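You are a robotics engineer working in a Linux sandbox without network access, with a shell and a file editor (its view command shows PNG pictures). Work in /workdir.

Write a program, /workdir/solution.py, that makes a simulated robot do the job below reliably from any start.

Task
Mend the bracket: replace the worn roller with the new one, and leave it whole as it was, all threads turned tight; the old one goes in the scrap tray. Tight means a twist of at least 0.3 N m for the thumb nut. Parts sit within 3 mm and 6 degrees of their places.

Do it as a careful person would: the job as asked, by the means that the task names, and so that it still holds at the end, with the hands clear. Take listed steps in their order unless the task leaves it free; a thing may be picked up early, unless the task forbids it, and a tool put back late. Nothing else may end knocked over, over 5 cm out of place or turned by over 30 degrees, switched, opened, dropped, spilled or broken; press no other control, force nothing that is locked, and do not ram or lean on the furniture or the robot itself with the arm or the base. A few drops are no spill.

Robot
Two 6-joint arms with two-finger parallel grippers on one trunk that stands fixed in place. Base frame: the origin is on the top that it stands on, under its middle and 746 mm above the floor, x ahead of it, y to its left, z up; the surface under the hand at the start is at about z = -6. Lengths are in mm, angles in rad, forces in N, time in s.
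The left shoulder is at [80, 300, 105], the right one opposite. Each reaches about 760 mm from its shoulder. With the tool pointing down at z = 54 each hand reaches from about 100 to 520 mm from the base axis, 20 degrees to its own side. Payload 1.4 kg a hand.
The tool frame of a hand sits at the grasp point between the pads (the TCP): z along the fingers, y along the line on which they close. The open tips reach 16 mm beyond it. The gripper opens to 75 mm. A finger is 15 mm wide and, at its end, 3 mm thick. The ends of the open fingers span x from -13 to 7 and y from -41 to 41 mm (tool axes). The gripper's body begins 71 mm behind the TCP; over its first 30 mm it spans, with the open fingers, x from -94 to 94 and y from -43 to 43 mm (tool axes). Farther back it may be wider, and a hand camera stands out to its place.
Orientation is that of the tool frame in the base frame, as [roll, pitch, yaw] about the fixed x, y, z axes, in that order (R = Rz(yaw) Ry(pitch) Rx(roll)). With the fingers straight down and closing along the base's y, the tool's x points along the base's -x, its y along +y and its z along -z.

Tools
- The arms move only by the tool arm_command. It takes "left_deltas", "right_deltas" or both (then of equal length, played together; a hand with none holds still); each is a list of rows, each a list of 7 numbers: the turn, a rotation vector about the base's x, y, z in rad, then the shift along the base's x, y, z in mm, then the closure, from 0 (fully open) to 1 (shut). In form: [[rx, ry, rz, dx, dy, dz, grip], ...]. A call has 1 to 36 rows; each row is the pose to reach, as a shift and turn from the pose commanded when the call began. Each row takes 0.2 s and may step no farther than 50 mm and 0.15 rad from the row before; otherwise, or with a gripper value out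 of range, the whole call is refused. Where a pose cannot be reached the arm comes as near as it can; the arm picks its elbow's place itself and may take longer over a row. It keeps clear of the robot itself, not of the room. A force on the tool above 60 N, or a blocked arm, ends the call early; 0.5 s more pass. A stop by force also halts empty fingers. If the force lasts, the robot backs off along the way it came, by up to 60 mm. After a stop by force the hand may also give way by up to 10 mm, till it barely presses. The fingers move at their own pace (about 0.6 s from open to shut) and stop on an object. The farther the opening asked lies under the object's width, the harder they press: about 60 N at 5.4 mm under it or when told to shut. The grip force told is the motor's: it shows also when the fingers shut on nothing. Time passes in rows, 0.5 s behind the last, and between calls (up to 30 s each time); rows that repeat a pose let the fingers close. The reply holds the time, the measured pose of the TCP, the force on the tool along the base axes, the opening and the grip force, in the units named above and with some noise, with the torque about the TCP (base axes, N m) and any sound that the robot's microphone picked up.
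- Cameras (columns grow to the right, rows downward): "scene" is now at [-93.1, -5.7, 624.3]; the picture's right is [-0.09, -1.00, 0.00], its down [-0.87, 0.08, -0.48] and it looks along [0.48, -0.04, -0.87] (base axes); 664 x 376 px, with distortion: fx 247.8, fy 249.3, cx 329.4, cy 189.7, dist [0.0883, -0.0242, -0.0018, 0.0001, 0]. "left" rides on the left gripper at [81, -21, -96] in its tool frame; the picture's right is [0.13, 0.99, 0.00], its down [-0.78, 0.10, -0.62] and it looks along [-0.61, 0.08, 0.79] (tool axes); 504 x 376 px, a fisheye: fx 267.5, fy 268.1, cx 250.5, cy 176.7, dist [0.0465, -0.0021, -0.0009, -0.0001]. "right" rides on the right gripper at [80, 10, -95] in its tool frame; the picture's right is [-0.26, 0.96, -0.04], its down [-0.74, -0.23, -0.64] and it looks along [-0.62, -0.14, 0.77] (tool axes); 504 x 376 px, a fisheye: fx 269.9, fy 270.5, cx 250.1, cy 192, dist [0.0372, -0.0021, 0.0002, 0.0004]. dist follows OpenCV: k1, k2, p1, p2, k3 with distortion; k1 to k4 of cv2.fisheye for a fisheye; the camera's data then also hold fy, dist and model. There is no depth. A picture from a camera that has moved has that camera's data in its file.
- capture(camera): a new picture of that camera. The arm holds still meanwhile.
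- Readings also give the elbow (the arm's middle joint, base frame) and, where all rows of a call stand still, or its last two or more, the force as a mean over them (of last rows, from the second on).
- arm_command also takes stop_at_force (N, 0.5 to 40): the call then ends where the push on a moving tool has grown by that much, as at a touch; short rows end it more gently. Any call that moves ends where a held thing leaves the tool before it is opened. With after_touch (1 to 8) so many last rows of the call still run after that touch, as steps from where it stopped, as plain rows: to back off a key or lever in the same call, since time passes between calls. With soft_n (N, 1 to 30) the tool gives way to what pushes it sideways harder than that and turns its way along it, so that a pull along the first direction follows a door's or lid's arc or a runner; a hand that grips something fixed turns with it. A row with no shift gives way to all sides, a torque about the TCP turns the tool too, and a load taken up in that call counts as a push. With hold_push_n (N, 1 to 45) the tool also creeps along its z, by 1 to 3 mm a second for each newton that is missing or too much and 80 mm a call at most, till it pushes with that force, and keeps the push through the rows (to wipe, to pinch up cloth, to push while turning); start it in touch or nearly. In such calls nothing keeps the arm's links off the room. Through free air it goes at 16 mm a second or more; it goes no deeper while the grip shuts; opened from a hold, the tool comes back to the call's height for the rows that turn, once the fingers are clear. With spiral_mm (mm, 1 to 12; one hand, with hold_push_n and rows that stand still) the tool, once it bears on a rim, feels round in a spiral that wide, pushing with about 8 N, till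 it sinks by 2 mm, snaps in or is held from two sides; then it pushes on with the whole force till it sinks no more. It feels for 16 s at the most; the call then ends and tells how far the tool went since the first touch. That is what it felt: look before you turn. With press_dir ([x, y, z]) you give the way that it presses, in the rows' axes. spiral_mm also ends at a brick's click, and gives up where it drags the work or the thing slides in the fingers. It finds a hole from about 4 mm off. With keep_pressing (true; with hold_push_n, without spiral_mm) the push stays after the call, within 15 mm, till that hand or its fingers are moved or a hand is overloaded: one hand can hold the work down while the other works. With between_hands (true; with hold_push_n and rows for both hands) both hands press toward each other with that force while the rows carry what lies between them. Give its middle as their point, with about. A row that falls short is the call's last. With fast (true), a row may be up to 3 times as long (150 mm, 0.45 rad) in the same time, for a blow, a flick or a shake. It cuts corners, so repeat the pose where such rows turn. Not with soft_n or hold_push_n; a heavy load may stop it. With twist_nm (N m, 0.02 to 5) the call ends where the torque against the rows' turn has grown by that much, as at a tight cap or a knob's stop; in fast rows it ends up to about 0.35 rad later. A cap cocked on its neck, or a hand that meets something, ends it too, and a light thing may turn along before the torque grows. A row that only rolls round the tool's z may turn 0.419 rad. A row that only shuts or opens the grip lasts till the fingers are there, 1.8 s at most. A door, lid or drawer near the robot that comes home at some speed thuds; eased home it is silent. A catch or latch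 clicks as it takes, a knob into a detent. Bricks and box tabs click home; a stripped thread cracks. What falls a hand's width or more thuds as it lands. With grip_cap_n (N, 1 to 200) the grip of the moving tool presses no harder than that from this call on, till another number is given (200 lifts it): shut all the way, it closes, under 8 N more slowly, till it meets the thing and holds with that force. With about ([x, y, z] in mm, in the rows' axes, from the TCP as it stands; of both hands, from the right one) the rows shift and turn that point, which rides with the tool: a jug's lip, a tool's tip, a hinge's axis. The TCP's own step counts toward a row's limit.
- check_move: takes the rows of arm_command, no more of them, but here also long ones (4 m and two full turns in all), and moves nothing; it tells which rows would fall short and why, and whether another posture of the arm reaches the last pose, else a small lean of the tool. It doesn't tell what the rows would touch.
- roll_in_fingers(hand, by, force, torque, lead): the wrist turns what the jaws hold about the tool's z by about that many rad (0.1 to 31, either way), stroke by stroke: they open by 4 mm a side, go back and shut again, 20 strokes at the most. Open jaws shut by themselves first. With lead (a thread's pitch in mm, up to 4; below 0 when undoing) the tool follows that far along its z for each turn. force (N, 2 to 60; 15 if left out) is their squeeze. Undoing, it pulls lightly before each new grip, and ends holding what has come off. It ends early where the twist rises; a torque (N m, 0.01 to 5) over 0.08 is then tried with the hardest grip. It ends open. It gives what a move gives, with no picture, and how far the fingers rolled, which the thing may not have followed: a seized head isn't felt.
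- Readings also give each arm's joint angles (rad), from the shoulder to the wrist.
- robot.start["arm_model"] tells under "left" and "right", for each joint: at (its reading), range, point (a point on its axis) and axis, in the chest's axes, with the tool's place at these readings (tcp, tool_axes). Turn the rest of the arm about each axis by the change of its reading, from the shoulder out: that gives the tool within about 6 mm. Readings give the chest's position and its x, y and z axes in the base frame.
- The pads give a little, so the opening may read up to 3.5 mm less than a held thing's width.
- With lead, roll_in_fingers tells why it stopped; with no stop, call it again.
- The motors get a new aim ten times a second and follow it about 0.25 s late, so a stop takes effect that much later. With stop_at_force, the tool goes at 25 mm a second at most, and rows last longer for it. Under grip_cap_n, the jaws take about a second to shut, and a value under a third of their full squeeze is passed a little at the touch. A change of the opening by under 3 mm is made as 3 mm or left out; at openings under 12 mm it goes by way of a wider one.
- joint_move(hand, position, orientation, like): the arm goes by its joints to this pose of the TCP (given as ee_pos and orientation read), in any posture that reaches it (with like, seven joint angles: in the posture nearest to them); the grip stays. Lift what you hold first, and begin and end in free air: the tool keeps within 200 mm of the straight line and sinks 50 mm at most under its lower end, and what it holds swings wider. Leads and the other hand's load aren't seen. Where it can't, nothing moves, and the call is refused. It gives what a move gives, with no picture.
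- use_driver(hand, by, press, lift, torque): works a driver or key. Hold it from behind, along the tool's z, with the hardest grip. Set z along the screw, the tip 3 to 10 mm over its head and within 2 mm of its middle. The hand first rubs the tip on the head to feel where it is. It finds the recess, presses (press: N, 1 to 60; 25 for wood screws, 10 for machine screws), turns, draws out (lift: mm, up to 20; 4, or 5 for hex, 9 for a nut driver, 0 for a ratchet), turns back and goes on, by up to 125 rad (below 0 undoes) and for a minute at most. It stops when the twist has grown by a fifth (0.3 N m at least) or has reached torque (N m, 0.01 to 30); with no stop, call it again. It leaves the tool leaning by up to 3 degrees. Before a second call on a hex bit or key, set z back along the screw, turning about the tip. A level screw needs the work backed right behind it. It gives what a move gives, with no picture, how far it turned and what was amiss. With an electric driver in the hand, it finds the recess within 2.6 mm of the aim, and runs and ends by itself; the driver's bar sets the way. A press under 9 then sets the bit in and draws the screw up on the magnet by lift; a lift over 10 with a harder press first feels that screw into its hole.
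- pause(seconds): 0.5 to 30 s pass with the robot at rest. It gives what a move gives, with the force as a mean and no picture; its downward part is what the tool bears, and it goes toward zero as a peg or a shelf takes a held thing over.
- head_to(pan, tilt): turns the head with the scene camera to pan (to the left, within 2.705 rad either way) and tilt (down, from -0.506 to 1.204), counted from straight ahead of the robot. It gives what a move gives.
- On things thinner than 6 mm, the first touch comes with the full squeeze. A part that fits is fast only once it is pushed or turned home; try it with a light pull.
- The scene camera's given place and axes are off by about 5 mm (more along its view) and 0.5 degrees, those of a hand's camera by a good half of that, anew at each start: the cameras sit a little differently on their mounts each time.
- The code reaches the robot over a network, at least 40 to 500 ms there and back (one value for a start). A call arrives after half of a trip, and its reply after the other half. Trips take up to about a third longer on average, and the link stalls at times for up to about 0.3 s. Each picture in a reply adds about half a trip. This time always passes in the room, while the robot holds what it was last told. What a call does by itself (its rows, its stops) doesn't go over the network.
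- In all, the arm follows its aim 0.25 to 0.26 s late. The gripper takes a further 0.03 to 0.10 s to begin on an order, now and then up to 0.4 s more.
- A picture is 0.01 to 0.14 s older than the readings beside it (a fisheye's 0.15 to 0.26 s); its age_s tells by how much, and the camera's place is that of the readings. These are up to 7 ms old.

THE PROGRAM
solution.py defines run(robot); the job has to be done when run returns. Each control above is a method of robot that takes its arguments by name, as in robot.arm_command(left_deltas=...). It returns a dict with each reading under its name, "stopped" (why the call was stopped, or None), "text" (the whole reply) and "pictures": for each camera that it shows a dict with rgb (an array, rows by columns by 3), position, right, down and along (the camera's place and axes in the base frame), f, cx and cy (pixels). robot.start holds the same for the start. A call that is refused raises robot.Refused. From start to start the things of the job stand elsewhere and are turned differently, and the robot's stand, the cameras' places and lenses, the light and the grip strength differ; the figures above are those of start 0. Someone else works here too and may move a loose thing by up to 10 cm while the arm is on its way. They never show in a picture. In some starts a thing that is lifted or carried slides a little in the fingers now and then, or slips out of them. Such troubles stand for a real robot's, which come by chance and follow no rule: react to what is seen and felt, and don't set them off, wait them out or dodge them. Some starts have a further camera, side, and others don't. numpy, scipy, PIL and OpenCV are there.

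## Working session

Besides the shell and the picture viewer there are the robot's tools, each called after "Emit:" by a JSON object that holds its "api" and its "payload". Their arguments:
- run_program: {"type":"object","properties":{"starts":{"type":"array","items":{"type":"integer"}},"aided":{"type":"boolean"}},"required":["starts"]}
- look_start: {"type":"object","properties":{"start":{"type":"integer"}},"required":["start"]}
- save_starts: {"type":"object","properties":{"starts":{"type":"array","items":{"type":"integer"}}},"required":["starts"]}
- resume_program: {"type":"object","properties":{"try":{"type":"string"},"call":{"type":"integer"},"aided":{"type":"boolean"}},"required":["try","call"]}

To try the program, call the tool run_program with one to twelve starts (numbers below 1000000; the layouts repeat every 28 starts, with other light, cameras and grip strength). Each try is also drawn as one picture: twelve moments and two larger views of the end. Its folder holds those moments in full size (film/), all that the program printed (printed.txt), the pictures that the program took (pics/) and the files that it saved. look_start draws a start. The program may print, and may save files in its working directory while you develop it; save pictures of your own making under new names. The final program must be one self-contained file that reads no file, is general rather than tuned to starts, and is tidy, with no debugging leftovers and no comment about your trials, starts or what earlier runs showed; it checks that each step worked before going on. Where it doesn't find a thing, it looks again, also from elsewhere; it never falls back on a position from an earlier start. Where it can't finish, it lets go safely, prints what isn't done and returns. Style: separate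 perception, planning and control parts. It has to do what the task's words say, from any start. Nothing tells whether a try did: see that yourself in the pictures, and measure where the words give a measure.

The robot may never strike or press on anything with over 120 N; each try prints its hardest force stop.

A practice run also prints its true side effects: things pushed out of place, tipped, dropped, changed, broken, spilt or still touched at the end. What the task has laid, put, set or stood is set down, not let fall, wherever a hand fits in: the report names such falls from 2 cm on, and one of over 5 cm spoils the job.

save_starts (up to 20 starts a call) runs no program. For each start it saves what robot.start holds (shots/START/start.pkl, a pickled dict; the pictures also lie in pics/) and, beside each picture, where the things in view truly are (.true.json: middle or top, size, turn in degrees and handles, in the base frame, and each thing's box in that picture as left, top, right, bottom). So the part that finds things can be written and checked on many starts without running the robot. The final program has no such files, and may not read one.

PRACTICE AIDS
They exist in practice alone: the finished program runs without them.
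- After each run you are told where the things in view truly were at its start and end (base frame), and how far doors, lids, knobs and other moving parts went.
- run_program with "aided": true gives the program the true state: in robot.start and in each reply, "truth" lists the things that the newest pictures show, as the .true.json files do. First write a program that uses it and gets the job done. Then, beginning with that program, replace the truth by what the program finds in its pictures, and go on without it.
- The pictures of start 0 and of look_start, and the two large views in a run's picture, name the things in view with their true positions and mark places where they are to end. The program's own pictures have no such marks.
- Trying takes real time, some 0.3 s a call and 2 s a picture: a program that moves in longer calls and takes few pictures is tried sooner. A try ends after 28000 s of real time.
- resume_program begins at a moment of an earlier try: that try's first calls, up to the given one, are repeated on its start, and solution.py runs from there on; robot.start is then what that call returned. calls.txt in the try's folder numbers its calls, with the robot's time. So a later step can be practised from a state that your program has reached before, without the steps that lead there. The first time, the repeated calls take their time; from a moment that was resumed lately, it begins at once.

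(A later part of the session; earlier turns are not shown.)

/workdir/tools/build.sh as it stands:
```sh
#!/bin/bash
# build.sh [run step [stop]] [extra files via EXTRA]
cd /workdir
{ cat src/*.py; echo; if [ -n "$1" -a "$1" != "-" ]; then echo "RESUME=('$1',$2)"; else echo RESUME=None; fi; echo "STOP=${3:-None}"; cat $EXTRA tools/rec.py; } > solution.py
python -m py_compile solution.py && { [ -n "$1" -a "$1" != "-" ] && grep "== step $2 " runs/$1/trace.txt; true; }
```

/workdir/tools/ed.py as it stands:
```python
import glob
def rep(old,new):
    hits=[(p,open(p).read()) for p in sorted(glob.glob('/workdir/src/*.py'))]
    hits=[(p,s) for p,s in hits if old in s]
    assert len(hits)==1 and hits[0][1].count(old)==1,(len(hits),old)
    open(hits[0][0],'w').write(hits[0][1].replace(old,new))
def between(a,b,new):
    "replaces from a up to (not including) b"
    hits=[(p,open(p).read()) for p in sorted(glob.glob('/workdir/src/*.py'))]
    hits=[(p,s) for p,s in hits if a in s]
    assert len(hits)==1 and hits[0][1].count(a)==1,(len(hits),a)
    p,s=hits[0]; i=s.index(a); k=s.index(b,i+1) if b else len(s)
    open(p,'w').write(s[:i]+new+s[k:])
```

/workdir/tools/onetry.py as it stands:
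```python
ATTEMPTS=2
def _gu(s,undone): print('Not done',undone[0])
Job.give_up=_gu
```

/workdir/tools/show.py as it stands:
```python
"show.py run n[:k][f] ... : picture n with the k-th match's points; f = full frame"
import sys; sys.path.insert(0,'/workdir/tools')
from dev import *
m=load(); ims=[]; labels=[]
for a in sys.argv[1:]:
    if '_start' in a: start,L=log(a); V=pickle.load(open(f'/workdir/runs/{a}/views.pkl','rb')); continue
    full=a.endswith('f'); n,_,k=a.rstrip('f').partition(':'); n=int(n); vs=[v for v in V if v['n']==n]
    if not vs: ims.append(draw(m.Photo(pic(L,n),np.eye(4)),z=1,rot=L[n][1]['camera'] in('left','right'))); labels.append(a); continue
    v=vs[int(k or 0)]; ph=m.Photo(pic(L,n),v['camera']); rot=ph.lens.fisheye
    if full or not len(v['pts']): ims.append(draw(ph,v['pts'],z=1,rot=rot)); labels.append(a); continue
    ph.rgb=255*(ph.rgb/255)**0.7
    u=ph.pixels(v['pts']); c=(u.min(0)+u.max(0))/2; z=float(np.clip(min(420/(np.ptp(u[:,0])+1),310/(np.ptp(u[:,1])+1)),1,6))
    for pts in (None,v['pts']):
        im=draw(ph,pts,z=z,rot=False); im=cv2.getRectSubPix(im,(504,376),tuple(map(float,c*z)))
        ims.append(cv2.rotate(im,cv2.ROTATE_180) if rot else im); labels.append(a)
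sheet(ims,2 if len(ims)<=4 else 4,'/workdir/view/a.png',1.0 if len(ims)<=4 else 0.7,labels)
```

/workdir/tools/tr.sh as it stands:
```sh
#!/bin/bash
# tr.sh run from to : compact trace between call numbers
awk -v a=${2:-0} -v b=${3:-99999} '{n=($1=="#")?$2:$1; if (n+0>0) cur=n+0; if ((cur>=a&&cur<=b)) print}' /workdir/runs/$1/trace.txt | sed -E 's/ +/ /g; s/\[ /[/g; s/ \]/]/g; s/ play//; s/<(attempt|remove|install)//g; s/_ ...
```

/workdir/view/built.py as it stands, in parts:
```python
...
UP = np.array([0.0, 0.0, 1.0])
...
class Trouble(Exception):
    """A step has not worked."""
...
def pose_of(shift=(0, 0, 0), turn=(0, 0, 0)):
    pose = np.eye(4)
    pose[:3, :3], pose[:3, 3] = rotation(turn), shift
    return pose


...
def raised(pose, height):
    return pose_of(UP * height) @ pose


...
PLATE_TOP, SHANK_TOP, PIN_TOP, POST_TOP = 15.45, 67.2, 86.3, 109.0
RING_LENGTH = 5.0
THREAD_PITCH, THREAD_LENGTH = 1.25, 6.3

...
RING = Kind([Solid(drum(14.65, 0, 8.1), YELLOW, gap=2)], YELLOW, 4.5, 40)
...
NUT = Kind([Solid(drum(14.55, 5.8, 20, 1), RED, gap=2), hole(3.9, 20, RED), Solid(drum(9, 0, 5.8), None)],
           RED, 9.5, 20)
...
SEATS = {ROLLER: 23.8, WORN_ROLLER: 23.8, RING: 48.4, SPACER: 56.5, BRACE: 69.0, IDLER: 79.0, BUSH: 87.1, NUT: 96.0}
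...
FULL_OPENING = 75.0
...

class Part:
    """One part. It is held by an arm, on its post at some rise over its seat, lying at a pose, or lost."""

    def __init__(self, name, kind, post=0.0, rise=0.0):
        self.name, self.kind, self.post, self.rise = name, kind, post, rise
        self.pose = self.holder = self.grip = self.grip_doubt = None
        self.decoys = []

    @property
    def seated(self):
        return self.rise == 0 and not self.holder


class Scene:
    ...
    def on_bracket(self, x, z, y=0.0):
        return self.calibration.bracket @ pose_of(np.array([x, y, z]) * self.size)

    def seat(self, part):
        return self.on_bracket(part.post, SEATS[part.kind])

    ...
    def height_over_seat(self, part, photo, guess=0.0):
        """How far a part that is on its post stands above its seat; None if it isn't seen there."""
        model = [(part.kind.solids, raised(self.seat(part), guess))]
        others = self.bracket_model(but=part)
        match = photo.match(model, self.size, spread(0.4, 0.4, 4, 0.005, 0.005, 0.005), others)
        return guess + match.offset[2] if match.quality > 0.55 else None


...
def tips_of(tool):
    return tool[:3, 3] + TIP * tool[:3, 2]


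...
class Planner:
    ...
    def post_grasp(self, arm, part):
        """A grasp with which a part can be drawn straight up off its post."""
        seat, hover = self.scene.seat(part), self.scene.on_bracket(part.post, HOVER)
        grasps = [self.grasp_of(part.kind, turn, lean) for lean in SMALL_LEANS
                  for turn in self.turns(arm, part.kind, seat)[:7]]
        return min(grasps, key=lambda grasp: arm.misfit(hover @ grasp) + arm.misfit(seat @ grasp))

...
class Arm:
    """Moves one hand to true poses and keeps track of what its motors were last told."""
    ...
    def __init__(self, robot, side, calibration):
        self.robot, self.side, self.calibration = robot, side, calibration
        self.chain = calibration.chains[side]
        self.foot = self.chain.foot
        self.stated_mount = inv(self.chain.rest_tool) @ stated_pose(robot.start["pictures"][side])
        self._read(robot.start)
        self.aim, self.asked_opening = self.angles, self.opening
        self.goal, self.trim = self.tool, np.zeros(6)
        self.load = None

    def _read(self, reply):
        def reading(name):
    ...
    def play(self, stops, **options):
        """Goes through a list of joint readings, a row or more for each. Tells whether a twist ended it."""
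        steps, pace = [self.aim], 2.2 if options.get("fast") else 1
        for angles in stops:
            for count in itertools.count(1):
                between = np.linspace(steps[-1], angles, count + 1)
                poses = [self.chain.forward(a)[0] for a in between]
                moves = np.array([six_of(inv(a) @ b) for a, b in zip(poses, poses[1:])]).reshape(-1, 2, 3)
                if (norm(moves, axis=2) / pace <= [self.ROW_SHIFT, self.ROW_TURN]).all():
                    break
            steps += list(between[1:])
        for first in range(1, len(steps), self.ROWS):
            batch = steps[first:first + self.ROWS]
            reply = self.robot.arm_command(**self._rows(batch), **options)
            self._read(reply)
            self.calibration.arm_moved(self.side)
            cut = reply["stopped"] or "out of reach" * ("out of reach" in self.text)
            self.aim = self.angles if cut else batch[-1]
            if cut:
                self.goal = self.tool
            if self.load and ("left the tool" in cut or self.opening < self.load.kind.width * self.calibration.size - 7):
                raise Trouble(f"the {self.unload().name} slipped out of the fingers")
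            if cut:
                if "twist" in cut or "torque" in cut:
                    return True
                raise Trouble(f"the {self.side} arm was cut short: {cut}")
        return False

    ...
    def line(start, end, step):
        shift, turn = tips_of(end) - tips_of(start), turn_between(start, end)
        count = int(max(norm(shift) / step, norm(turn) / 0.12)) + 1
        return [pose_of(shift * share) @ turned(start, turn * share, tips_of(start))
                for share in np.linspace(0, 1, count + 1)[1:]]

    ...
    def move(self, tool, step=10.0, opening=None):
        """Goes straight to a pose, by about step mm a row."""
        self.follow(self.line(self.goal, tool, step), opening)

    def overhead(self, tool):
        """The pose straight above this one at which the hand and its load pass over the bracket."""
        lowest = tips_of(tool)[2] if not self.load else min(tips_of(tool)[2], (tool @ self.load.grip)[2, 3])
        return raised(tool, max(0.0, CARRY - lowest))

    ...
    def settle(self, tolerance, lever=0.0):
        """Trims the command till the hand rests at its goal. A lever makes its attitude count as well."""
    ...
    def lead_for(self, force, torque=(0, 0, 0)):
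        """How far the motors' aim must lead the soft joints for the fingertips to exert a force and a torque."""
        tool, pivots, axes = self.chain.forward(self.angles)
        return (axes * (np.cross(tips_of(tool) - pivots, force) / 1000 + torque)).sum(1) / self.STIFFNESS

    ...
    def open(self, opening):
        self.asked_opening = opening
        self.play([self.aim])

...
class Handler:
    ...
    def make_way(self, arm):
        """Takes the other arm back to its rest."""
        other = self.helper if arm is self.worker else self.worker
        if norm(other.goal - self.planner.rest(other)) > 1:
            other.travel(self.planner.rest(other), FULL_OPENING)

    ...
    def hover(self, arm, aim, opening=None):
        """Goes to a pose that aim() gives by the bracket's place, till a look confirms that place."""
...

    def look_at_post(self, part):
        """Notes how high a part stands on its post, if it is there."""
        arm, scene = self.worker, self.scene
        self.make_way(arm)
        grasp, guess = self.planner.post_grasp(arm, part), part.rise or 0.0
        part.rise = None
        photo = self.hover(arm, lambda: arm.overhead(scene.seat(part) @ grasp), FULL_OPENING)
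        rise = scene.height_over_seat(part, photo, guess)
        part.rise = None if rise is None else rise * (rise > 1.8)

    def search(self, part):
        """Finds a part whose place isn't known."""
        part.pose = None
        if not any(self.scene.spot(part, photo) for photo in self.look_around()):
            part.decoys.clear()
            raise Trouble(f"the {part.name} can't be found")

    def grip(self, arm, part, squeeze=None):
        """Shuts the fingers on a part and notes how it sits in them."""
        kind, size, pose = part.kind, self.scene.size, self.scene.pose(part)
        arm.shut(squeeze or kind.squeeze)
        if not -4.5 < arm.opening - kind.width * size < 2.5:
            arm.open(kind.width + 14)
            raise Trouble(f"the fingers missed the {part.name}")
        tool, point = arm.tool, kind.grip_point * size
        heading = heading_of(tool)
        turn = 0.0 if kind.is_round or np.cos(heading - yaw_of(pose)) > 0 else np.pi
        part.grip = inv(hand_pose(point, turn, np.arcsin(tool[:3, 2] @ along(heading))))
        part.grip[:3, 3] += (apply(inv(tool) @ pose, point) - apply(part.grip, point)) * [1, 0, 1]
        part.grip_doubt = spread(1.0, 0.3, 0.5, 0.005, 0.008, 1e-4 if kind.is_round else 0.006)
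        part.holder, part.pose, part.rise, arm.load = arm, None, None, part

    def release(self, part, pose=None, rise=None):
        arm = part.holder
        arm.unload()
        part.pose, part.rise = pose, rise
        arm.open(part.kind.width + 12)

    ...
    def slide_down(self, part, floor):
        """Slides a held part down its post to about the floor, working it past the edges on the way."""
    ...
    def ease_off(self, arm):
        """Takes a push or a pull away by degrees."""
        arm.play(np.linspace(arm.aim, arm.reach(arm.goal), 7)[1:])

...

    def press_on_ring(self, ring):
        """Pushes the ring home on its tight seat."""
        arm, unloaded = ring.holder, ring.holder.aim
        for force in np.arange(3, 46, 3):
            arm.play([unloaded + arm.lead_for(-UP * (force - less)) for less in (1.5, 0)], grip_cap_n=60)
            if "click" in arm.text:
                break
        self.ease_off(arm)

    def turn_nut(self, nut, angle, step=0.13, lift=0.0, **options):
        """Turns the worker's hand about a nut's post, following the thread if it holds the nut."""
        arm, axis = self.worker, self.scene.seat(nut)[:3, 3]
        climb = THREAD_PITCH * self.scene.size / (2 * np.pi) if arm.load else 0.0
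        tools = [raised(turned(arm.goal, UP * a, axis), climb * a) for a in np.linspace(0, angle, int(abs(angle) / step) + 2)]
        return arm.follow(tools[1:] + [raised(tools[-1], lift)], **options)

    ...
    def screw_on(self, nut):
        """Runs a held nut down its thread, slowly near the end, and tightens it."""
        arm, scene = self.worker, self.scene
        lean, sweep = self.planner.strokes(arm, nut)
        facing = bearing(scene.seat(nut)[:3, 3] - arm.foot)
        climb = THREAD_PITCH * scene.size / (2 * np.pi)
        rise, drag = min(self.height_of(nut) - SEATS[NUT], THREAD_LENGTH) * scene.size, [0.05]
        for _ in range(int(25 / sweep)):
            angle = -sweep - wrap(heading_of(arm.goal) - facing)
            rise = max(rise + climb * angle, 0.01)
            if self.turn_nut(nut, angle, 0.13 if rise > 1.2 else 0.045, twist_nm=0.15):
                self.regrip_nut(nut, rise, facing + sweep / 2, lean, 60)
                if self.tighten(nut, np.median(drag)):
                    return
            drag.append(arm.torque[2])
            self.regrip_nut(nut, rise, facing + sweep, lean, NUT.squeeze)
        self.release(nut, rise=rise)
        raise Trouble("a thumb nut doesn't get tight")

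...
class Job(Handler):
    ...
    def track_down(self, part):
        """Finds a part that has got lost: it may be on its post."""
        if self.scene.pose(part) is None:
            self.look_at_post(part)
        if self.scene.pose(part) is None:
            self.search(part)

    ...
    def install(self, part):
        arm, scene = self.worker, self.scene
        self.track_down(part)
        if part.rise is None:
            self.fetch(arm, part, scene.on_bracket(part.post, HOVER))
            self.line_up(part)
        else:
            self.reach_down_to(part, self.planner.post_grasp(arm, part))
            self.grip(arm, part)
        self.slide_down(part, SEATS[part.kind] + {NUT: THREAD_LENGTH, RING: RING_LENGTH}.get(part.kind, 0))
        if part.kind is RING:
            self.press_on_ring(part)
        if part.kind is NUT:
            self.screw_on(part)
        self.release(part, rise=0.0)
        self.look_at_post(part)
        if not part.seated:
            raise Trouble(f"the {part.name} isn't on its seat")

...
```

View /workdir/view/a.png

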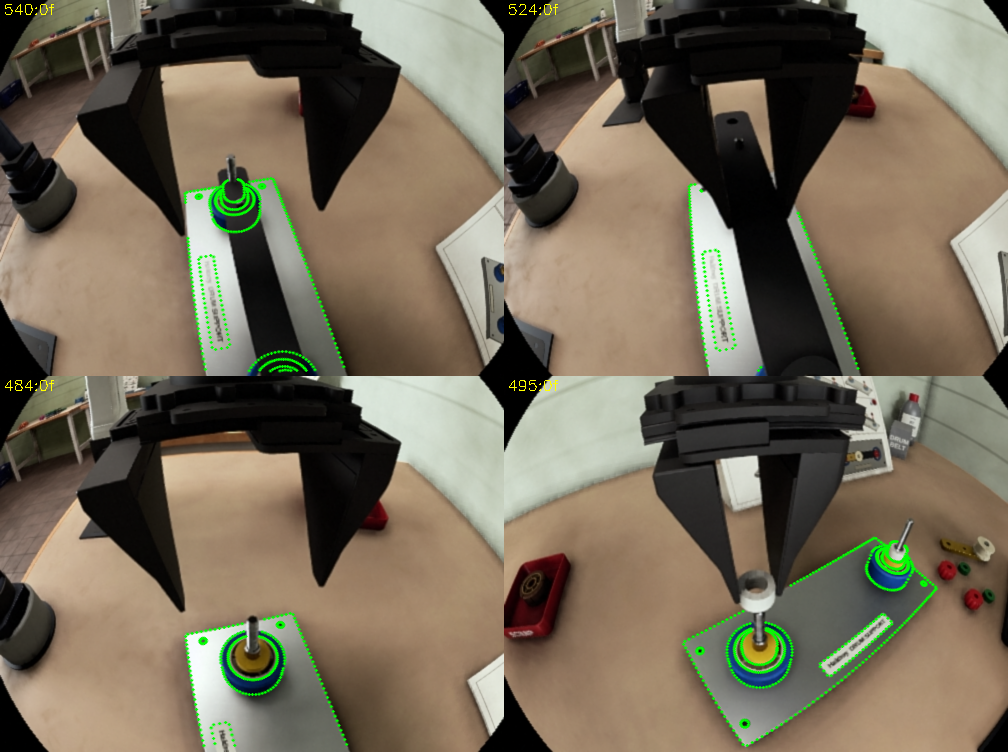

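```bash
cd /workdir; cat > /tmp/e.py <<'EOF'
import sys; sys.path.insert(0,'/workdir/tools')
from ed import *
rep("RING_LENGTH = 5.0\n","")
rep("        self.load = None\n\n    def _read","        self.load, self.sounds = None, \"\"\n\n    def _read")
rep('''            self._read(reply)
''','''            self._read(reply)
            self.sounds += "".join(line for line in self.text.splitlines() if line.startswith("heard"))
''')
between("    def look_at_post(self","    def search(self",'''    def look_at_post(self, part):
        """Notes how high a part stands on its post, if it is there."""
        arm, scene = self.worker, self.scene
        self.make_way(arm)
        grasp, part.rise = self.planner.post_grasp(arm, part), part.rise or UNSEATED
        photo = self.hover(arm, lambda: arm.overhead(scene.seat(part) @ grasp), FULL_OPENING)
        rise = scene.height_over_seat(part, photo, part.rise)
        part.rise = None if rise is None else rise * (rise > 1.8)

''')
rep('''class Part:''','''UNSEATED = 0.01  # the rise of a part that is at its seat but not known to be home


class Part:''')
rep("max(rise + climb * angle, 0.01)","max(rise + climb * angle, UNSEATED)")
rep('''            arm.open(kind.width + 14)
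            raise Trouble(f"the fingers missed''','''            part.pose = part.rise = None
            arm.open(kind.width + 14)
            raise Trouble(f"the fingers missed''')
between("    def press_on_ring(self","    def turn_nut(self",'''    def press_on_ring(self, ring, grasp):
        """Pushes the ring home with the fingertips on its top, astride the post."""
        arm, scene = self.worker, self.scene
        touch = raised(scene.seat(ring) @ grasp, RING.height - RING.grip_point[2] - 1)
        arm.move(raised(touch, 9))
        arm.open(17.0)
        arm.settle(1.0)
        arm.move(raised(touch, -2), 4)
        unloaded = arm.aim
        for force in np.arange(3, 53, 3):
            if "snap" in arm.sounds:
                break
            arm.play([unloaded + arm.lead_for(-UP * (force - less)) for less in (1.5, 0)])
        self.ease_off(arm)
        arm.move(raised(touch, 9))
        arm.open(RING.width + 12)
        if "snap" not in arm.sounds:
            raise Trouble("the retaining ring doesn't snap on")

''')
between("        self.slide_down(part, SEATS","        self.look_at_post(part)\n        if not part.seated",'''        arm.sounds = ""
        self.slide_down(part, SEATS[part.kind] + THREAD_LENGTH * (part.kind is NUT))
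        if part.kind is NUT:
            self.screw_on(part)
        self.release(part, rise=UNSEATED)
        if part.kind is RING:
            self.press_on_ring(part)
''')
between("    def press_on_ring(self","        arm.move(raised(touch, 9))\n        arm.open(17",'''    def press_on_ring(self, ring):
        """Pushes the ring home with the fingertips on its top, astride the post."""
        arm = self.worker
        top = self.scene.on_bracket(ring.post, SEATS[RING] + RING.height)[:3, 3]
        touch = pose_of(top - tips_of(arm.goal)) @ arm.goal
''')
EOF
python /tmp/e.py; cat >> tools/rec.py <<'EOF'
Arm.sounds=""
EOF
EXTRA=tools/onetry.py tools/build.sh 012_start19 10
```

```text
== step 10 fit the retaining ring call 442 t 718.1 size 0.9420 bracket [ 317.   -119.54  -78.38]
```

Emit:
{"api": "resume_program", "payload": {"try": "012_start19", "call": 442}}

```text
start 19: the program ran to its end; ended at 1475 s after 442 calls; force stops 0; side effects: none; picture: runs/013_start19/film.png
truly, at the start (base frame, mm): bracket plate middle [320.0, -123.0, 48.0], turned -80.0 degrees; new roller middle [404.0, -357.0, 8.0], turned -69.0 degrees; roller middle [336.0, -211.0, 31.0], turned -80.0 degrees; nylon spacer middle [304.0, -34.0, 56.0], turned -80.0 degrees; axle brace middle [320.0, -123.0, 71.0], turned -80.0 degrees; idler arm middle [311.0, -74.0, 88.0], turned -80.0 degrees; damping bush middle [336.0, -211.0, 83.0], turned -80.0 degrees; retaining ring middle [304.0, -34.0, 46.0], turned -80.0 degrees; retaining ring middle [336.0, -211.0, 46.0], turned -80.0 degrees; thumb nut middle [304.0, -34.0, 97.0], turned -80.0 degrees; thumb nut middle [336.0, -211.0, 97.0], turned -80.0 degrees; worn roller middle [304.0, -34.0, 31.0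], turned -80.0 degrees; scrap top [483.0, 239.0, 1.0], turned -99.0 degrees; scrap tray middle [483.0, 239.0, 10.0], turned -99.0 degrees; leaflet middle [662.0, -284.0, 126.0], turned -84.0 degrees
truly, at the end (base frame, mm): bracket plate middle [314.0, -124.0, 48.0], turned -83.0 degrees; new roller middle [303.0, -34.0, 31.0], turned -15.0 degrees; roller middle [325.0, -213.0, 31.0], turned -83.0 degrees; nylon spacer middle [303.0, -35.0, 56.0], turned -93.0 degrees; nylon spacer middle [325.0, -213.0, 56.0], turned -83.0 degrees; axle brace middle [314.0, -124.0, 71.0], turned -83.0 degrees; idler arm middle [309.0, -75.0, 88.0], turned -83.0 degrees; damping bush middle [303.0, -35.0, 83.0], turned 157.0 degrees; damping bush middle [325.0, -213.0, 83.0], turned -111.0 degrees; retaining ring middle [303.0, -35.0, 46.0], turned 100.0 degrees; retaining ring middle [325.0, -213.0, 46.0], turned -83.0 degrees; thumb nut middle [303.0, -35.0, 97.0], turned -84.0 degrees; thumb nut middle [325.0, -213.0, 97.0], turned -48.0 degrees; worn roller middle [495.0, 237.0, 12.0], turned 18.0 degrees; scrap top [483.0, 239.0, 1.0], turned -99.0 degrees; scrap tray middle [483.0, 239.0, 10.0], turned -99.0 degrees
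The roller is replaced and both thumb nuts are tight.
['== step 18 take the hands clear call 883 t 1469.9 size 0.944']
real 1169 cpu 20
```

```bash
cd /workdir; grep == runs/013_start19/trace.txt; tools/tr.sh 013_start19 460 482; tools/tr.sh 013_start19 600 745 | grep -v "pick_up\|spot\|match \[bracket\|regrip" | cut -c1-150
```

```text
== step 10 fit the retaining ring call 442 t 0 size 0.9420 bracket [ 317.   -119.54  -78.38]
== step 11 fit the spacer call 484 t 766.9 size 0.9419 bracket [ 317.07 -118.41  -78.25]
== step 12 fit the axle brace call 514 t 818.5 size 0.9421 bracket [ 317.04 -118.28  -78.41]
== step 13 fit the idler arm call 541 t 854.3 size 0.9420 bracket [ 317.31 -118.76  -78.41]
== step 14 fit the bush call 573 t 889.8 size 0.9417 bracket [ 317.82 -118.63  -78.41]
== step 15 fit the bush call 601 t 925.0 size 0.9420 bracket [ 317.39 -118.94  -78.43]
== step 16 fit the thumb nut call 637 t 974.6 size 0.9429 bracket [ 318.36 -118.49  -78.1 ]
== step 17 fit the thumb nut call 759 t 1229.4 size 0.9433 bracket [ 317.5  -118.83  -79.75]
== step 18 take the hands clear call 883 t 1469.9 size 0.9441 bracket [ 313.63 -119.73  -81.43]
 460 [settle<line_up] r tips [-95.5 0.3 117.5] F [-0.3 0.1 -0.5] Tz 0.02 o 26.2 part [-95.8 0.5 112.4]
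 461 [settle<line_up] r tips [-94.4 -0.7 115.8] F [0. 0.9 0.8] Tz -0.01 o 26.2 part [-94.7 -0.5 110.7]
 462 [settle<line_up] r tips [-94.8 -0.9 116.1] F [0.2 -0.3 0.1] Tz -0.02 o 26.2 part [-95.1 -0.6 111.]
 463 [move<lower_to<slide_down] r tips [-94.3 -0.5 109.4] F [1. 0.3 0.6] Tz 0.0 o 26.2 part [-94.6 -0.2 104.3]
 464 [move<lower_to<slide_down] r tips [-95.6 -0.7 75.6] F [-0.4 -0.3 0.6] Tz 0.01 o 26.2 part [-95.9 -0.5 70.5]
 465 [move<lower_to<slide_down] r tips [-94.8 -0.3 68.2] F [0.7 0.5 0.5] Tz 0.03 o 26.2 part [-95.2 -0. 63.1]
 466 [move<lower_to<slide_down] r tips [-95.4 -0.3 62.9] F [-0.3 -0.3 0.1] Tz 0.03 o 26.2 part [-95.8 -0. 57.8]
 467 [move<lower_to<slide_down] r tips [-95.6 0.1 55.2] F [0.2 -0.3 1.3] Tz 0.0 o 26.2 part [-95.9 0.4 50.1]
 468 [move<lower_to<slide_down] r tips [-95.3 -0.2 53.1] F [0.4 0.4 -0.2] Tz 0.03 o 26.2 part [-95.7 0.1 47.9]
 469 [open<release] r tips [-94.9 -0.5 52.2] F [-0.6 -1.4 0.] Tz 0.06 o 41.0
 470 [move<press_on_ring] r tips [-95.1 -0.8 65.3] F [-0.7 -0.1 -0.3] Tz -0.01 o 41.0
 471 [open<press_on_ring] r tips [-95.7 -0.8 65.9] F [0.2 -0.4 0.1] Tz -0.01 o 17.0
 472 [settle<press_on_ring] r tips [-95.8 -0.4 66.9] F [-0.7 -1.2 -0.7] Tz 0.02 o 17.0
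 473 [move<press_on_ring] r tips [-95. 0.3 58.1] F [0.4 1.2 4.6] Tz -0.03 o 17.0
 474 [press_on_ring] r tips [-96.2 -0.8 58.1] F [-0.2 0.5 5.6] Tz 0.04 o 17.0
 475 [press_on_ring] r tips [-95.7 -0.6 57.8] F [0.8 0.8 8.6] Tz -0.02 o 17.0
 476 [press_on_ring] r tips [-96.1 -0.9 57.6] F [-0.1 0.1 9.3] Tz 0.01 o 17.0
 477 [press_on_ring] r tips [-96.2 -0.8 57.1] F [0.8 0.7 13.6] Tz -0.04 o 17.0
 # 478 arm_command ['heard: snap']
 478 [press_on_ring] r tips [-95.9 -0.8 55.9] F [-0.5 -0.5 14.5] Tz 0.0 o 17.0
 479 [ease_off<press_on_ring] r tips [-95.5 -0.1 57.4] F [-0.3 -0.4 0.8] Tz -0.02 o 17.0
 480 [move<press_on_ring] r tips [-95.4 -0.4 65.2] F [-1.1 0.3 -0.3] Tz 0.01 o 17.0
 481 [open<press_on_ring] r tips [-95.9 0.1 65.9] F [-1.6 -0.4 -0.7] Tz 0.01 o 41.0
 482 [move<travel<hover] r tips [-95.3 -0. 136.] F [-0.4 -0.4 -0.7] Tz -0.02 o 41.0
 600 [travel<hover<look_at_post] r tips [94.9 0.1 136.1] F [0.3 -0.8 -0.3] Tz 0.01 o 74.4
 601 match [height_over_seat<look_at_post] n=37 q=0.96 [-0.1 -0.2 -0.2 0. 0. 0.]
== step 15 fit the bush call 601 t 925.0 size 0.9420 bracket [317.39 -118.94 -78.43]
 618 [travel<hover<line_up] r tips [-95.1 -1.3 129.9] F [0.2 -0.5 0.6] Tz 0.02 o 18.7 part [-95. -0.8 123.9]
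 619 match [gauge<line_up] n=19 q=1.00 [2.2 -0.2 -0.7 0. -1.3 -0.]
 619 gauge True r tips [-94.6 -1.1 129.9] F [0.2 -0.5 0.6] Tz 0.02 o 18.7 part [-93.7 0.9 123.9]
 620 [move<line_up] r tips [-95.9 -2.5 121.] F [0.2 1.6 -0.2] Tz 0.01 o 18.7 part [-95. -0.5 115.1]
 621 match [gauge<line_up] n=19 q=1.00 [0.7 -0. -0.9 0. -1.7 0.]
 621 gauge True r tips [-95.8 -1.8 121.1] F [0.2 1.6 -0.2] Tz 0.01 o 18.7 part [-95. 0.3 115.]
 622 [move<line_up] r tips [-95.7 -2.9 117.] F [-0.7 0.5 0.] Tz 0.04 o 18.7 part [-94.8 -0.9 110.9]
 623 [settle<line_up] r tips [-95.9 -2.4 117.4] F [0. -0.1 -0.7] Tz 0.02 o 18.7 part [-95.1 -0.4 111.4]
 624 [settle<line_up] r tips [-96. -0.9 118.9] F [-1. -0.8 -0.7] Tz 0.03 o 18.7 part [-95.2 1.2 112.9]
 625 [settle<line_up] r tips [-96. -0.9 119.1] F [0.6 0.6 0.2] Tz 0.01 o 18.7 part [-95.2 1.2 113.]
 626 [settle<line_up] r tips [-95.8 -3. 115.7] F [1.3 0. 0.4] Tz -0.02 o 18.7 part [-95. -1. 109.7]
 627 [settle<line_up] r tips [-94.8 -2.8 116.1] F [0.2 -0.4 -0.2] Tz 0.0 o 18.7 part [-94. -0.7 110.1]
 628 [move<lower_to<slide_down] r tips [-95.1 -2.5 113.6] F [3.3 2. 2.8] Tz 0.02 o 18.7 part [-94.3 -0.5 107.6]
 629 [wiggle<slide_down] r tips [-95.3 -2.8 113.3] F [-1.2 -0.6 0.2] Tz 0.0 o 18.7 part [-94.5 -0.7 107.3]
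 630 [wiggle<slide_down] r tips [-95.2 -2.4 111.1] F [-1. -2.6 -0.6] Tz -0.01 o 20.4 part [-94.4 -0.4 105.]
 631 [move<lower_to<slide_down] r tips [-95.3 -2.2 102.3] F [0.7 0. 0.4] Tz -0.04 o 20.4 part [-94.5 -0.2 96.3]
 632 [move<lower_to<slide_down] r tips [-95.4 -2.3 92.9] F [0.3 0.1 -0.9] Tz -0.06 o 20.4 part [-94.5 -0.2 86.9]
 633 [move<lower_to<slide_down] r tips [-95. -2.7 92.2] F [1.2 0.9 1.1] Tz 0.0 o 20.4 part [-94.2 -0.6 86.2]
 634 [open<release] r tips [-94.9 -3.4 90.8] F [-0.3 0.8 0.7] Tz -0.02 o 34.6
 635 [move<travel<hover] r tips [-95.7 -2.3 135.4] F [2.6 2.3 0.] Tz 0.02 o 34.6
 636 [travel<hover<look_at_post] r tips [-95. 0.2 138.] F [0.8 0.1 0.3] Tz 0.0 o 74.4
 637 match [height_over_seat<look_at_post] n=37 q=0.62 [-0.3 -1. -0. 0. -0. -0.]
== step 16 fit the thumb nut call 637 t 974.6 size 0.9429 bracket [318.36 -118.49 -78.1]
 652 [travel<hover<line_up] r tips [96.9 -2. 133.3] F [0.4 0.1 0.1] Tz 0.02 o 26.9 part [96.7 -0.7 123.]
 653 match [gauge<line_up] n=41 q=0.88 [-0.6 -0.2 1.2 -0.1 -0.4 -0.]
 653 gauge True r tips [96.8 0. 133.6] F [0.4 0.1 0.1] Tz 0.02 o 26.9 part [96.9 1.1 124.1]
 654 [move<line_up] r tips [96. -2.3 123.5] F [0.4 0.2 0.2] Tz 0.01 o 26.9 part [96.2 -1.3 113.9]
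 655 match [gauge<line_up] n=41 q=0.97 [0.2 -0. -0. -0.1 -0.6 -0.]
 655 gauge True r tips [95.6 -1.8 123.2] F [0.4 0.2 0.2] Tz 0.01 o 26.9 part [95.8 -0.7 113.7]
 656 [move<line_up] r tips [95.4 -2.6 120.3] F [-1.2 -1.1 -0.7] Tz 0.01 o 26.9 part [95.5 -1.6 110.7]
 657 [settle<line_up] r tips [95.5 -1.2 121.4] F [-1.5 -0.7 -0.4] Tz -0.03 o 26.9 part [95.7 -0.2 111.8]
 658 [settle<line_up] r tips [95.3 -0.6 121.5] F [-0.8 -0.1 -1.] Tz 0.01 o 26.9 part [95.5 0.5 111.9]
 659 [settle<line_up] r tips [95.1 -0.7 121.5] F [-0.3 -0.2 -0.7] Tz 0.05 o 26.9 part [95.2 0.4 111.9]
 660 [move<lower_to<slide_down] r tips [94.7 -0.4 115.2] F [-0.1 0.2 0.5] Tz -0.02 o 26.9 part [94.8 0.7 105.7]
 661 [move<lower_to<slide_down] r tips [94.7 -0.5 112.8] F [0.6 0.2 0.1] Tz 0.0 o 26.9 part [94.8 0.6 103.2]
 662 [move<lower_to<slide_down] r tips [95.1 -0.5 111.1] F [0.6 -0.2 4.2] Tz 0.02 o 26.9 part [95.3 0.5 101.5]
 663 [turn_nut<screw_on] r tips [94.5 0.3 110.8] F [0.4 -0.7 1.3] Tz 0.03 o 26.6 part [95.6 0.2 101.2]
 669 [turn_nut<screw_on] r tips [97. 0.5 111.] F [0.9 -0.4 0.7] Tz 0.06 o 26.4 part [95.3 0.2 100.4]
 676 [turn_nut<screw_on] r tips [95.8 -0.5 110.3] F [-0.2 -0.7 0.2] Tz 0.04 o 26.6 part [95.5 -0.6 99.7]
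 682 [turn_nut<screw_on] r tips [94.5 -0.5 110.1] F [0.3 0.5 0.2] Tz 0.05 o 26.6 part [95.7 -0.4 99.8]
 688 [turn_nut<screw_on] r tips [95.4 -0.1 109.] F [-1. 0.1 1.1] Tz 0.03 o 26.6 part [95.1 -0.1 98.5]
 694 [turn_nut<screw_on] r tips [94.4 -0.2 107.9] F [1. 0.1 1.] Tz 0.06 o 26.6 part [94.8 -0.2 98.2]
 700 [turn_nut<screw_on] r tips [95.2 0.1 108.5] F [1. 0.2 1.2] Tz 0.02 o 26.6 part [94.6 -0. 97.5]
 708 [turn_nut<screw_on] r tips [95.2 -0.2 106.5] F [1. 1.5 0.4] Tz 0.01 o 26.6 part [95.4 -0.2 96.5]
 716 [turn_nut<screw_on] r tips [96.4 0.1 106.6] F [0.1 -0.9 0.] Tz 0.05 o 26.6 part [95.7 0. 96.]
 724 [turn_nut<screw_on] r tips [96.2 -0.1 106.4] F [0.2 -0.1 0.5] Tz 0.02 o 26.6 part [95.1 -0.3 95.1]
 # 731 arm_command ['stopped in row 27 (right hand): the torque grew by the amount asked; the commanded pose is now the measured one']
 731 [turn_nut<screw_on] r tips [95.5 -0.5 106.5] F [-0.6 0.1 0.1] Tz -0.03 o 26.6 part [95.6 -0.4 95.3]
 737 [turn_nut<tighten<screw_on] r tips [94.9 -0.1 107.5] F [-0.7 -1.3 -0.6] Tz 0.08 o 28.3 part [95.1 -0.2 96.1]
 738 [turn_nut<tighten<screw_on] r tips [95.4 -0.2 107.5] F [-1.1 -2.2 -0.4] Tz 0.09 o 28.3 part [95.5 -0.3 96.1]
 739 [turn_nut<tighten<screw_on] r tips [95.6 0.3 107.6] F [-1.7 -1.1 0.5] Tz 0.19 o 28.3 part [95.7 0.1 96.2]
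 740 [turn_nut<tighten<screw_on] r tips [95.9 0. 107.6] F [-2. -1.2 -0.1] Tz 0.27 o 28.3 part [96. -0.2 96.2]
 741 [turn_nut<tighten<screw_on] r tips [95.9 0.1 107.5] F [0.7 -0.9 0.] Tz 0.16 o 28.3 part [96.1 -0.1 96.1]
 742 [turn_nut<tighten<screw_on] r tips [96.1 -0.1 107.4] F [-3.8 -2. 0.5] Tz 0.33 o 28.3 part [96.3 -0.3 96.]
 743 [turn_nut<tighten<screw_on] r tips [96. 0.2 107.5] F [0.7 -0.2 0.1] Tz 0.23 o 28.3 part [96.2 0. 96.1]
 744 [turn_nut<tighten<screw_on] r tips [96.1 0.2 107.4] F [1.2 -0.7 -0.5] Tz 0.22 o 28.3 part [96.3 0.1 96.]
 745 [turn_nut<tighten<screw_on] r tips [96.1 0.3 107.4] F [0.8 -1.1 2.] Tz 0.26 o 28.3 part [96.3 0.2 96.]
```

```bash
cd /workdir; ERR=1 tools/tr.sh 013_start19 732 760 | grep -v "pick_up\|spot" | cut -c1-150 | sed 's/ o 2.*//'; ERR=1 tools/tr.sh 013_start19 850 884 | grep -v "pick_up\|spot" | cut -c1-150| sed 's/ o 2.*//'; python tools/show.py 013_start19 619:1 621:1 637:1 655:1; cat runs/013_start19/printed.txt
```

```text
 732 [open<release<regrip_nut] r tips [95.3 -0.4 106.5] err [0.1 0.1 -0. 0. 0. 0.] F [0.1 1. -0.6] Tz 0.0 o 40.8
 733 [turn_nut<regrip_nut<screw_on] r tips [96.4 1.7 107.4] err [0.2 -1.5 -0.9 1.8 1.2 2.2] F [0.9 -0.1 0.1] Tz 0.0 o 40.8
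 734 match [bracket] n=512 q=0.89 [-0.5 -0.4 -0. -0. 0. -0.]
 735 [move<regrip_nut<screw_on] r tips [95.9 0.7 107.5] err [0.3 -1. -0.9 2.4 -3.3 0.3] F [0.7 0. -0.1] Tz 0.02 o 40.8
 736 [shut<grip<regrip_nut] r tips [95. 0.2 107.4] err [-0.1 -0.1 -0.8 -0.7 -5.3 -0.7] F [0.6 0.1 -0.7] Tz 0.0
 737 [turn_nut<tighten<screw_on] r tips [94.9 -0.1 107.5] err [-0. 0.1 -0.9 -0.7 -3.3 -22.6] F [-0.7 -1.3 -0.6] Tz 0.08
 738 [turn_nut<tighten<screw_on] r tips [95.4 -0.2 107.5] err [0.4 -0.1 -0.8 -2.8 0.7 -21.5] F [-1.1 -2.2 -0.4] Tz 0.09
 739 [turn_nut<tighten<screw_on] r tips [95.6 0.3 107.6] err [0.2 -0.5 -1. -4.8 1.7 -27.4] F [-1.7 -1.1 0.5] Tz 0.19
 740 [turn_nut<tighten<screw_on] r tips [95.9 0. 107.6] err [0.6 -0.6 -0.9 -2.7 3.7 -29.4] F [-2. -1.2 -0.1] Tz 0.27
 741 [turn_nut<tighten<screw_on] r tips [95.9 0.1 107.5] err [0.6 -0.6 -0.9 0.4 1.8 -36.6] F [0.7 -0.9 0.] Tz 0.16
 742 [turn_nut<tighten<screw_on] r tips [96.1 -0.1 107.4] err [0.8 -0.7 -0.8 -0.7 6.8 -35.4] F [-3.8 -2. 0.5] Tz 0.33
 743 [turn_nut<tighten<screw_on] r tips [96. 0.2 107.5] err [0.5 -0.8 -0.9 1.6 5.9 -46.6] F [0.7 -0.2 0.1] Tz 0.23
 744 [turn_nut<tighten<screw_on] r tips [96.1 0.2 107.4] err [0.5 -0.9 -0.8 2.1 5.1 -41.6] F [1.2 -0.7 -0.5] Tz 0.22
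 745 [turn_nut<tighten<screw_on] r tips [96.1 0.3 107.4] err [0.4 -1. -0.8 1.4 6.2 -49.6] F [0.8 -1.1 2.] Tz 0.26
 746 [turn_nut<tighten<screw_on] r tips [96.2 0.2 107.5] err [0.6 -1. -0.9 1.5 5.4 -53.7] F [0.8 -0.6 -0.3] Tz 0.23
 747 [turn_nut<tighten<screw_on] r tips [96. -0.2 107.5] err [0.8 -0.6 -0.9 1.6 7.5 -59.6] F [-1.1 -2.4 -0.3] Tz 0.35
 748 [turn_nut<tighten<screw_on] r tips [95.7 -0.5 107.1] err [0.8 -0.3 -0.6 1.2 7.8 -54.6] F [0.1 -0.4 1.] Tz 0.29
 749 [turn_nut<tighten<screw_on] r tips [95.7 -0.7 107.1] err [0.9 -0.2 -0.5 2.3 12. -55.6] F [-0.2 -0.5 2.] Tz 0.3
 750 [turn_nut<tighten<screw_on] r tips [95.6 -0.9 107.] err [1. -0.1 -0.5 -0.7 10.3 -59.6] F [0. -0.2 2.] Tz 0.36
 751 [turn_nut<tighten<screw_on] r tips [95.4 -1. 107.3] err [1. 0.1 -0.8 2.3 10.5 -63.7] F [0.7 -1.6 -0.3] Tz 0.31
 752 [turn_nut<tighten<screw_on] r tips [94.9 -1.4 107.4] err [1.1 0.8 -0.8 -0.9 11. -60.6] F [-2.2 -0.7 0.4] Tz 0.43
 753 [turn_nut<tighten<screw_on] r tips [95. -1.2 107.3] err [1. 0.6 -0.8 2.4 16.2 -65.6] F [0.4 -0.6 -0.3] Tz 0.39
 754 [turn_nut<tighten<screw_on] r tips [95.3 -1.3 107.3] err [1.2 0.4 -0.7 1.2 15.6 -62.6] F [-0.1 0.9 1.8] Tz 0.43
 755 [turn_nut<tighten<screw_on] r tips [95.3 -1.4 107.3] err [1.4 0.3 -0.8 1.5 13.8 -72.7] F [0.8 0.4 0.8] Tz 0.48
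 756 [turn_nut<tighten<screw_on] r tips [95.2 -1.7 107.3] err [1.5 0.7 -0.8 -0.9 13.8 7.4] F [-0.9 -0.3 1.] Tz -0.03
 757 [open<release] r tips [95.4 -1.5 107.3] err [1.4 0.3 -0.8 0.4 13.7 2.3] F [0. 0.3 0.1] Tz 0.0 o 41.3
 758 [travel<hover<look_at_post] r tips [94.7 -0.2 140.2] err [0.1 0.3 -2.2 -0.8 4.1 -4.8] F [0.2 0.2 -0.6] Tz 0.02 o 74.9
 759 match [bracket] n=616 q=0.91 [0.5 0.7 0. -0.1 0. -1.8]
 759 match [height_over_seat<look_at_post] n=62 q=0.95 [-0.1 0.2 -1.1 -0.1 -0. -0.]
== step 17 fit the thumb nut call 759 t 1229.4 size 0.9433 bracket [317.5 -118.83 -79.75]
 850 [turn_nut<regrip_nut<screw_on] r tips [-93.5 0.4 106.8] err [1.4 0.6 -0.5 -1.9 4.2 5.4] F [1. 0. 0.2] Tz 0.02 o 40.6
 851 match [bracket] n=264 q=0.80 [-0.6 -0.5 0.1 -0. 0.1 0.1]
 852 [move<regrip_nut<screw_on] r tips [-93.6 0.2 106.8] err [1.1 0.7 -0.3 -2. 1.4 4.1] F [1. 0.2 0.7] Tz 0.01 o 40.6
 853 [shut<grip<regrip_nut] r tips [-95.5 -0.1 107.6] err [-0.4 -0.2 -0.9 1.4 -0.5 -4.1] F [-1. 0.2 0.9] Tz -0.02
 # 855 arm_command ['stopped in row 17 (right hand): the torque grew by the amount asked; the commanded pose is now the measured one']
 855 [turn_nut<screw_on] r tips [-94.2 0.6 107.2] err [-0. 0. 0. 0. -0. 0.] F [0.1 1.2 0.5] Tz 0.01
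 856 [open<release<regrip_nut] r tips [-94.2 0.6 107.1] err [0. 0. 0.1 0.2 2. 2.] F [0.5 -0.2 0.2] Tz 0.0 o 40.8
 857 [turn_nut<regrip_nut<screw_on] r tips [-94.6 0.6 106.2] err [1. 0.1 0.9 1.9 2.8 7.5] F [0.4 -0.2 0.1] Tz -0.06 o 40.8
 858 match [bracket] n=269 q=0.88 [-0.5 -0.4 -0.2 -0.1 0.1 -0.2]
 859 [move<regrip_nut<screw_on] r tips [-94.3 -1.2 106.3] err [0.8 1. 0.2 0.8 -2.3 1.8] F [-1.8 -2.8 -1.2] Tz 0.03 o 40.8
 860 [shut<grip<regrip_nut] r tips [-94.9 -1.5 106.5] err [0.3 1.4 0.1 1.7 -0.2 1.8] F [-0.1 -1. -0.2] Tz 0.08
 861 [turn_nut<tighten<screw_on] r tips [-94.4 -1.1 106.5] err [0.7 0.9 0. -0.1 -2.3 -20.1] F [1. -1.7 0.9] Tz 0.07
 862 [turn_nut<tighten<screw_on] r tips [-94.2 -1. 106.5] err [0.9 0.8 -0. -0.5 -2.2 -29.1] F [0.4 -1.3 -0.1] Tz 0.14
 863 [turn_nut<tighten<screw_on] r tips [-94.2 -0.9 106.5] err [0.9 0.7 -0. -2.5 -1.1 -31.] F [1.3 -2.2 0.9] Tz 0.16
 864 [turn_nut<tighten<screw_on] r tips [-93.9 -0.8 106.5] err [1.2 0.5 -0.1 -2.5 4.9 -32.9] F [-0.3 -1.1 0.7] Tz 0.22
 865 [turn_nut<tighten<screw_on] r tips [-93.8 -0.7 106.5] err [1.3 0.4 -0. -1.7 3. -36.9] F [-0.3 -0.7 -0.1] Tz 0.21
 866 [turn_nut<tighten<screw_on] r tips [-93.6 -0.7 106.4] err [1.4 0.3 -0. -1.8 5.1 -41.9] F [0.7 -0.7 1.3] Tz 0.23
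 867 [turn_nut<tighten<screw_on] r tips [-93.8 -0.7 106.5] err [1.3 0.3 -0. -2.9 5.3 -43.8] F [-1.3 0.1 0.6] Tz 0.3
 868 [turn_nut<tighten<screw_on] r tips [-93.3 -0.4 106.5] err [1.6 -0.1 -0.1 -2. 3.4 -45.9] F [-1.7 -0.3 0.8] Tz 0.3
 869 [turn_nut<tighten<screw_on] r tips [-93.4 -0.4 106.5] err [1.6 -0.2 -0.1 -1.9 7.5 -47.8] F [-0.7 -1. 0.1] Tz 0.29
 870 [turn_nut<tighten<screw_on] r tips [-93.3 -0.3 106.5] err [1.6 -0.3 -0.1 -1. 7.7 -48.8] F [-0.6 -0.1 -0.4] Tz 0.33
 871 [turn_nut<tighten<screw_on] r tips [-93.4 -0.3 106.4] err [1.5 -0.4 -0. -0.2 5.9 -52.8] F [1.9 -0.6 2.8] Tz 0.34
 872 [turn_nut<tighten<screw_on] r tips [-93.3 -0.2 106.4] err [1.5 -0.4 -0. -2.1 7.2 -53.7] F [-1.1 -1.5 0.] Tz 0.38
 873 [turn_nut<tighten<screw_on] r tips [-93.4 -0.3 106.4] err [1.5 -0.4 -0. -2.4 6.4 -59.7] F [1.4 -1. 1.7] Tz 0.34
 874 [turn_nut<tighten<screw_on] r tips [-93.4 -0.2 106.5] err [1.5 -0.5 -0.1 -1.3 4.8 -57.8] F [1.5 -0.5 2.3] Tz 0.36
 875 [turn_nut<tighten<screw_on] r tips [-93.4 -0.4 106.4] err [1.5 -0.4 -0. -2.7 3. -65.7] F [0.8 -0.5 1.9] Tz 0.42
 876 [turn_nut<tighten<screw_on] r tips [-93.3 -1.4 106.4] err [2.1 0.3 -0.1 -1.5 5.8 -39.7] F [-0.3 0.1 0.7] Tz 0.31
 877 [turn_nut<tighten<screw_on] r tips [-93.2 -1.3 106.4] err [2.1 0.2 -0.1 -1.2 5.8 -58.7] F [-0.3 0.6 0.1] Tz 0.42
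 878 [turn_nut<tighten<screw_on] r tips [-93.2 -1.3 106.4] err [2.1 0.1 -0.1 -2.4 6. -67.6] F [0.2 1.2 0.3] Tz 0.43
 879 [turn_nut<tighten<screw_on] r tips [-93.2 -1.2 106.4] err [2. 0. -0.1 0.6 5.4 -67.7] F [0.3 -1.2 -0.4] Tz 0.48
 880 [turn_nut<tighten<screw_on] r tips [-93.2 -1.1 106.6] err [2. 0.1 -0.2 4.9 4.5 11.1] F [0.1 0.5 1.] Tz -0.13
 881 [open<release] r tips [-93.5 -1.3 106.4] err [1.9 0.4 -0.1 4.6 4.4 6.1] F [0.5 0.7 0.1] Tz -0.02 o 40.8
 882 [travel<hover<look_at_post] r tips [-95.8 0.6 139.1] err [-1. 0.3 -1.2 3.7 -1.9 -5.2] F [0.2 0.2 -0.4] Tz 0.0 o 74.9
 883 match [bracket] n=470 q=0.91 [0.4 -5. -0. -0.1 0.1 -2.9]
 883 match [height_over_seat<look_at_post] n=62 q=0.94 [-0.4 -0.3 -0.8 -0.1 -0.1 0.]
== step 18 take the hands clear call 883 t 1469.9 size 0.9441 bracket [313.63 -119.73 -81.43]
 884 [travel<make_way<withdraw] r tips [184.8 -56.1 180.1] err [-2.2 -0.1 -0.1 -0.8 -85. 11.9] F [0.4 0.3 0.8] Tz -0.03 o 74.9
The roller is replaced and both thumb nuts are tight.
The roller is replaced and both thumb nuts are tight.
['== step 18 take the hands clear call 883 t 1469.9 size 0.944']
real 1169 cpu 20
```

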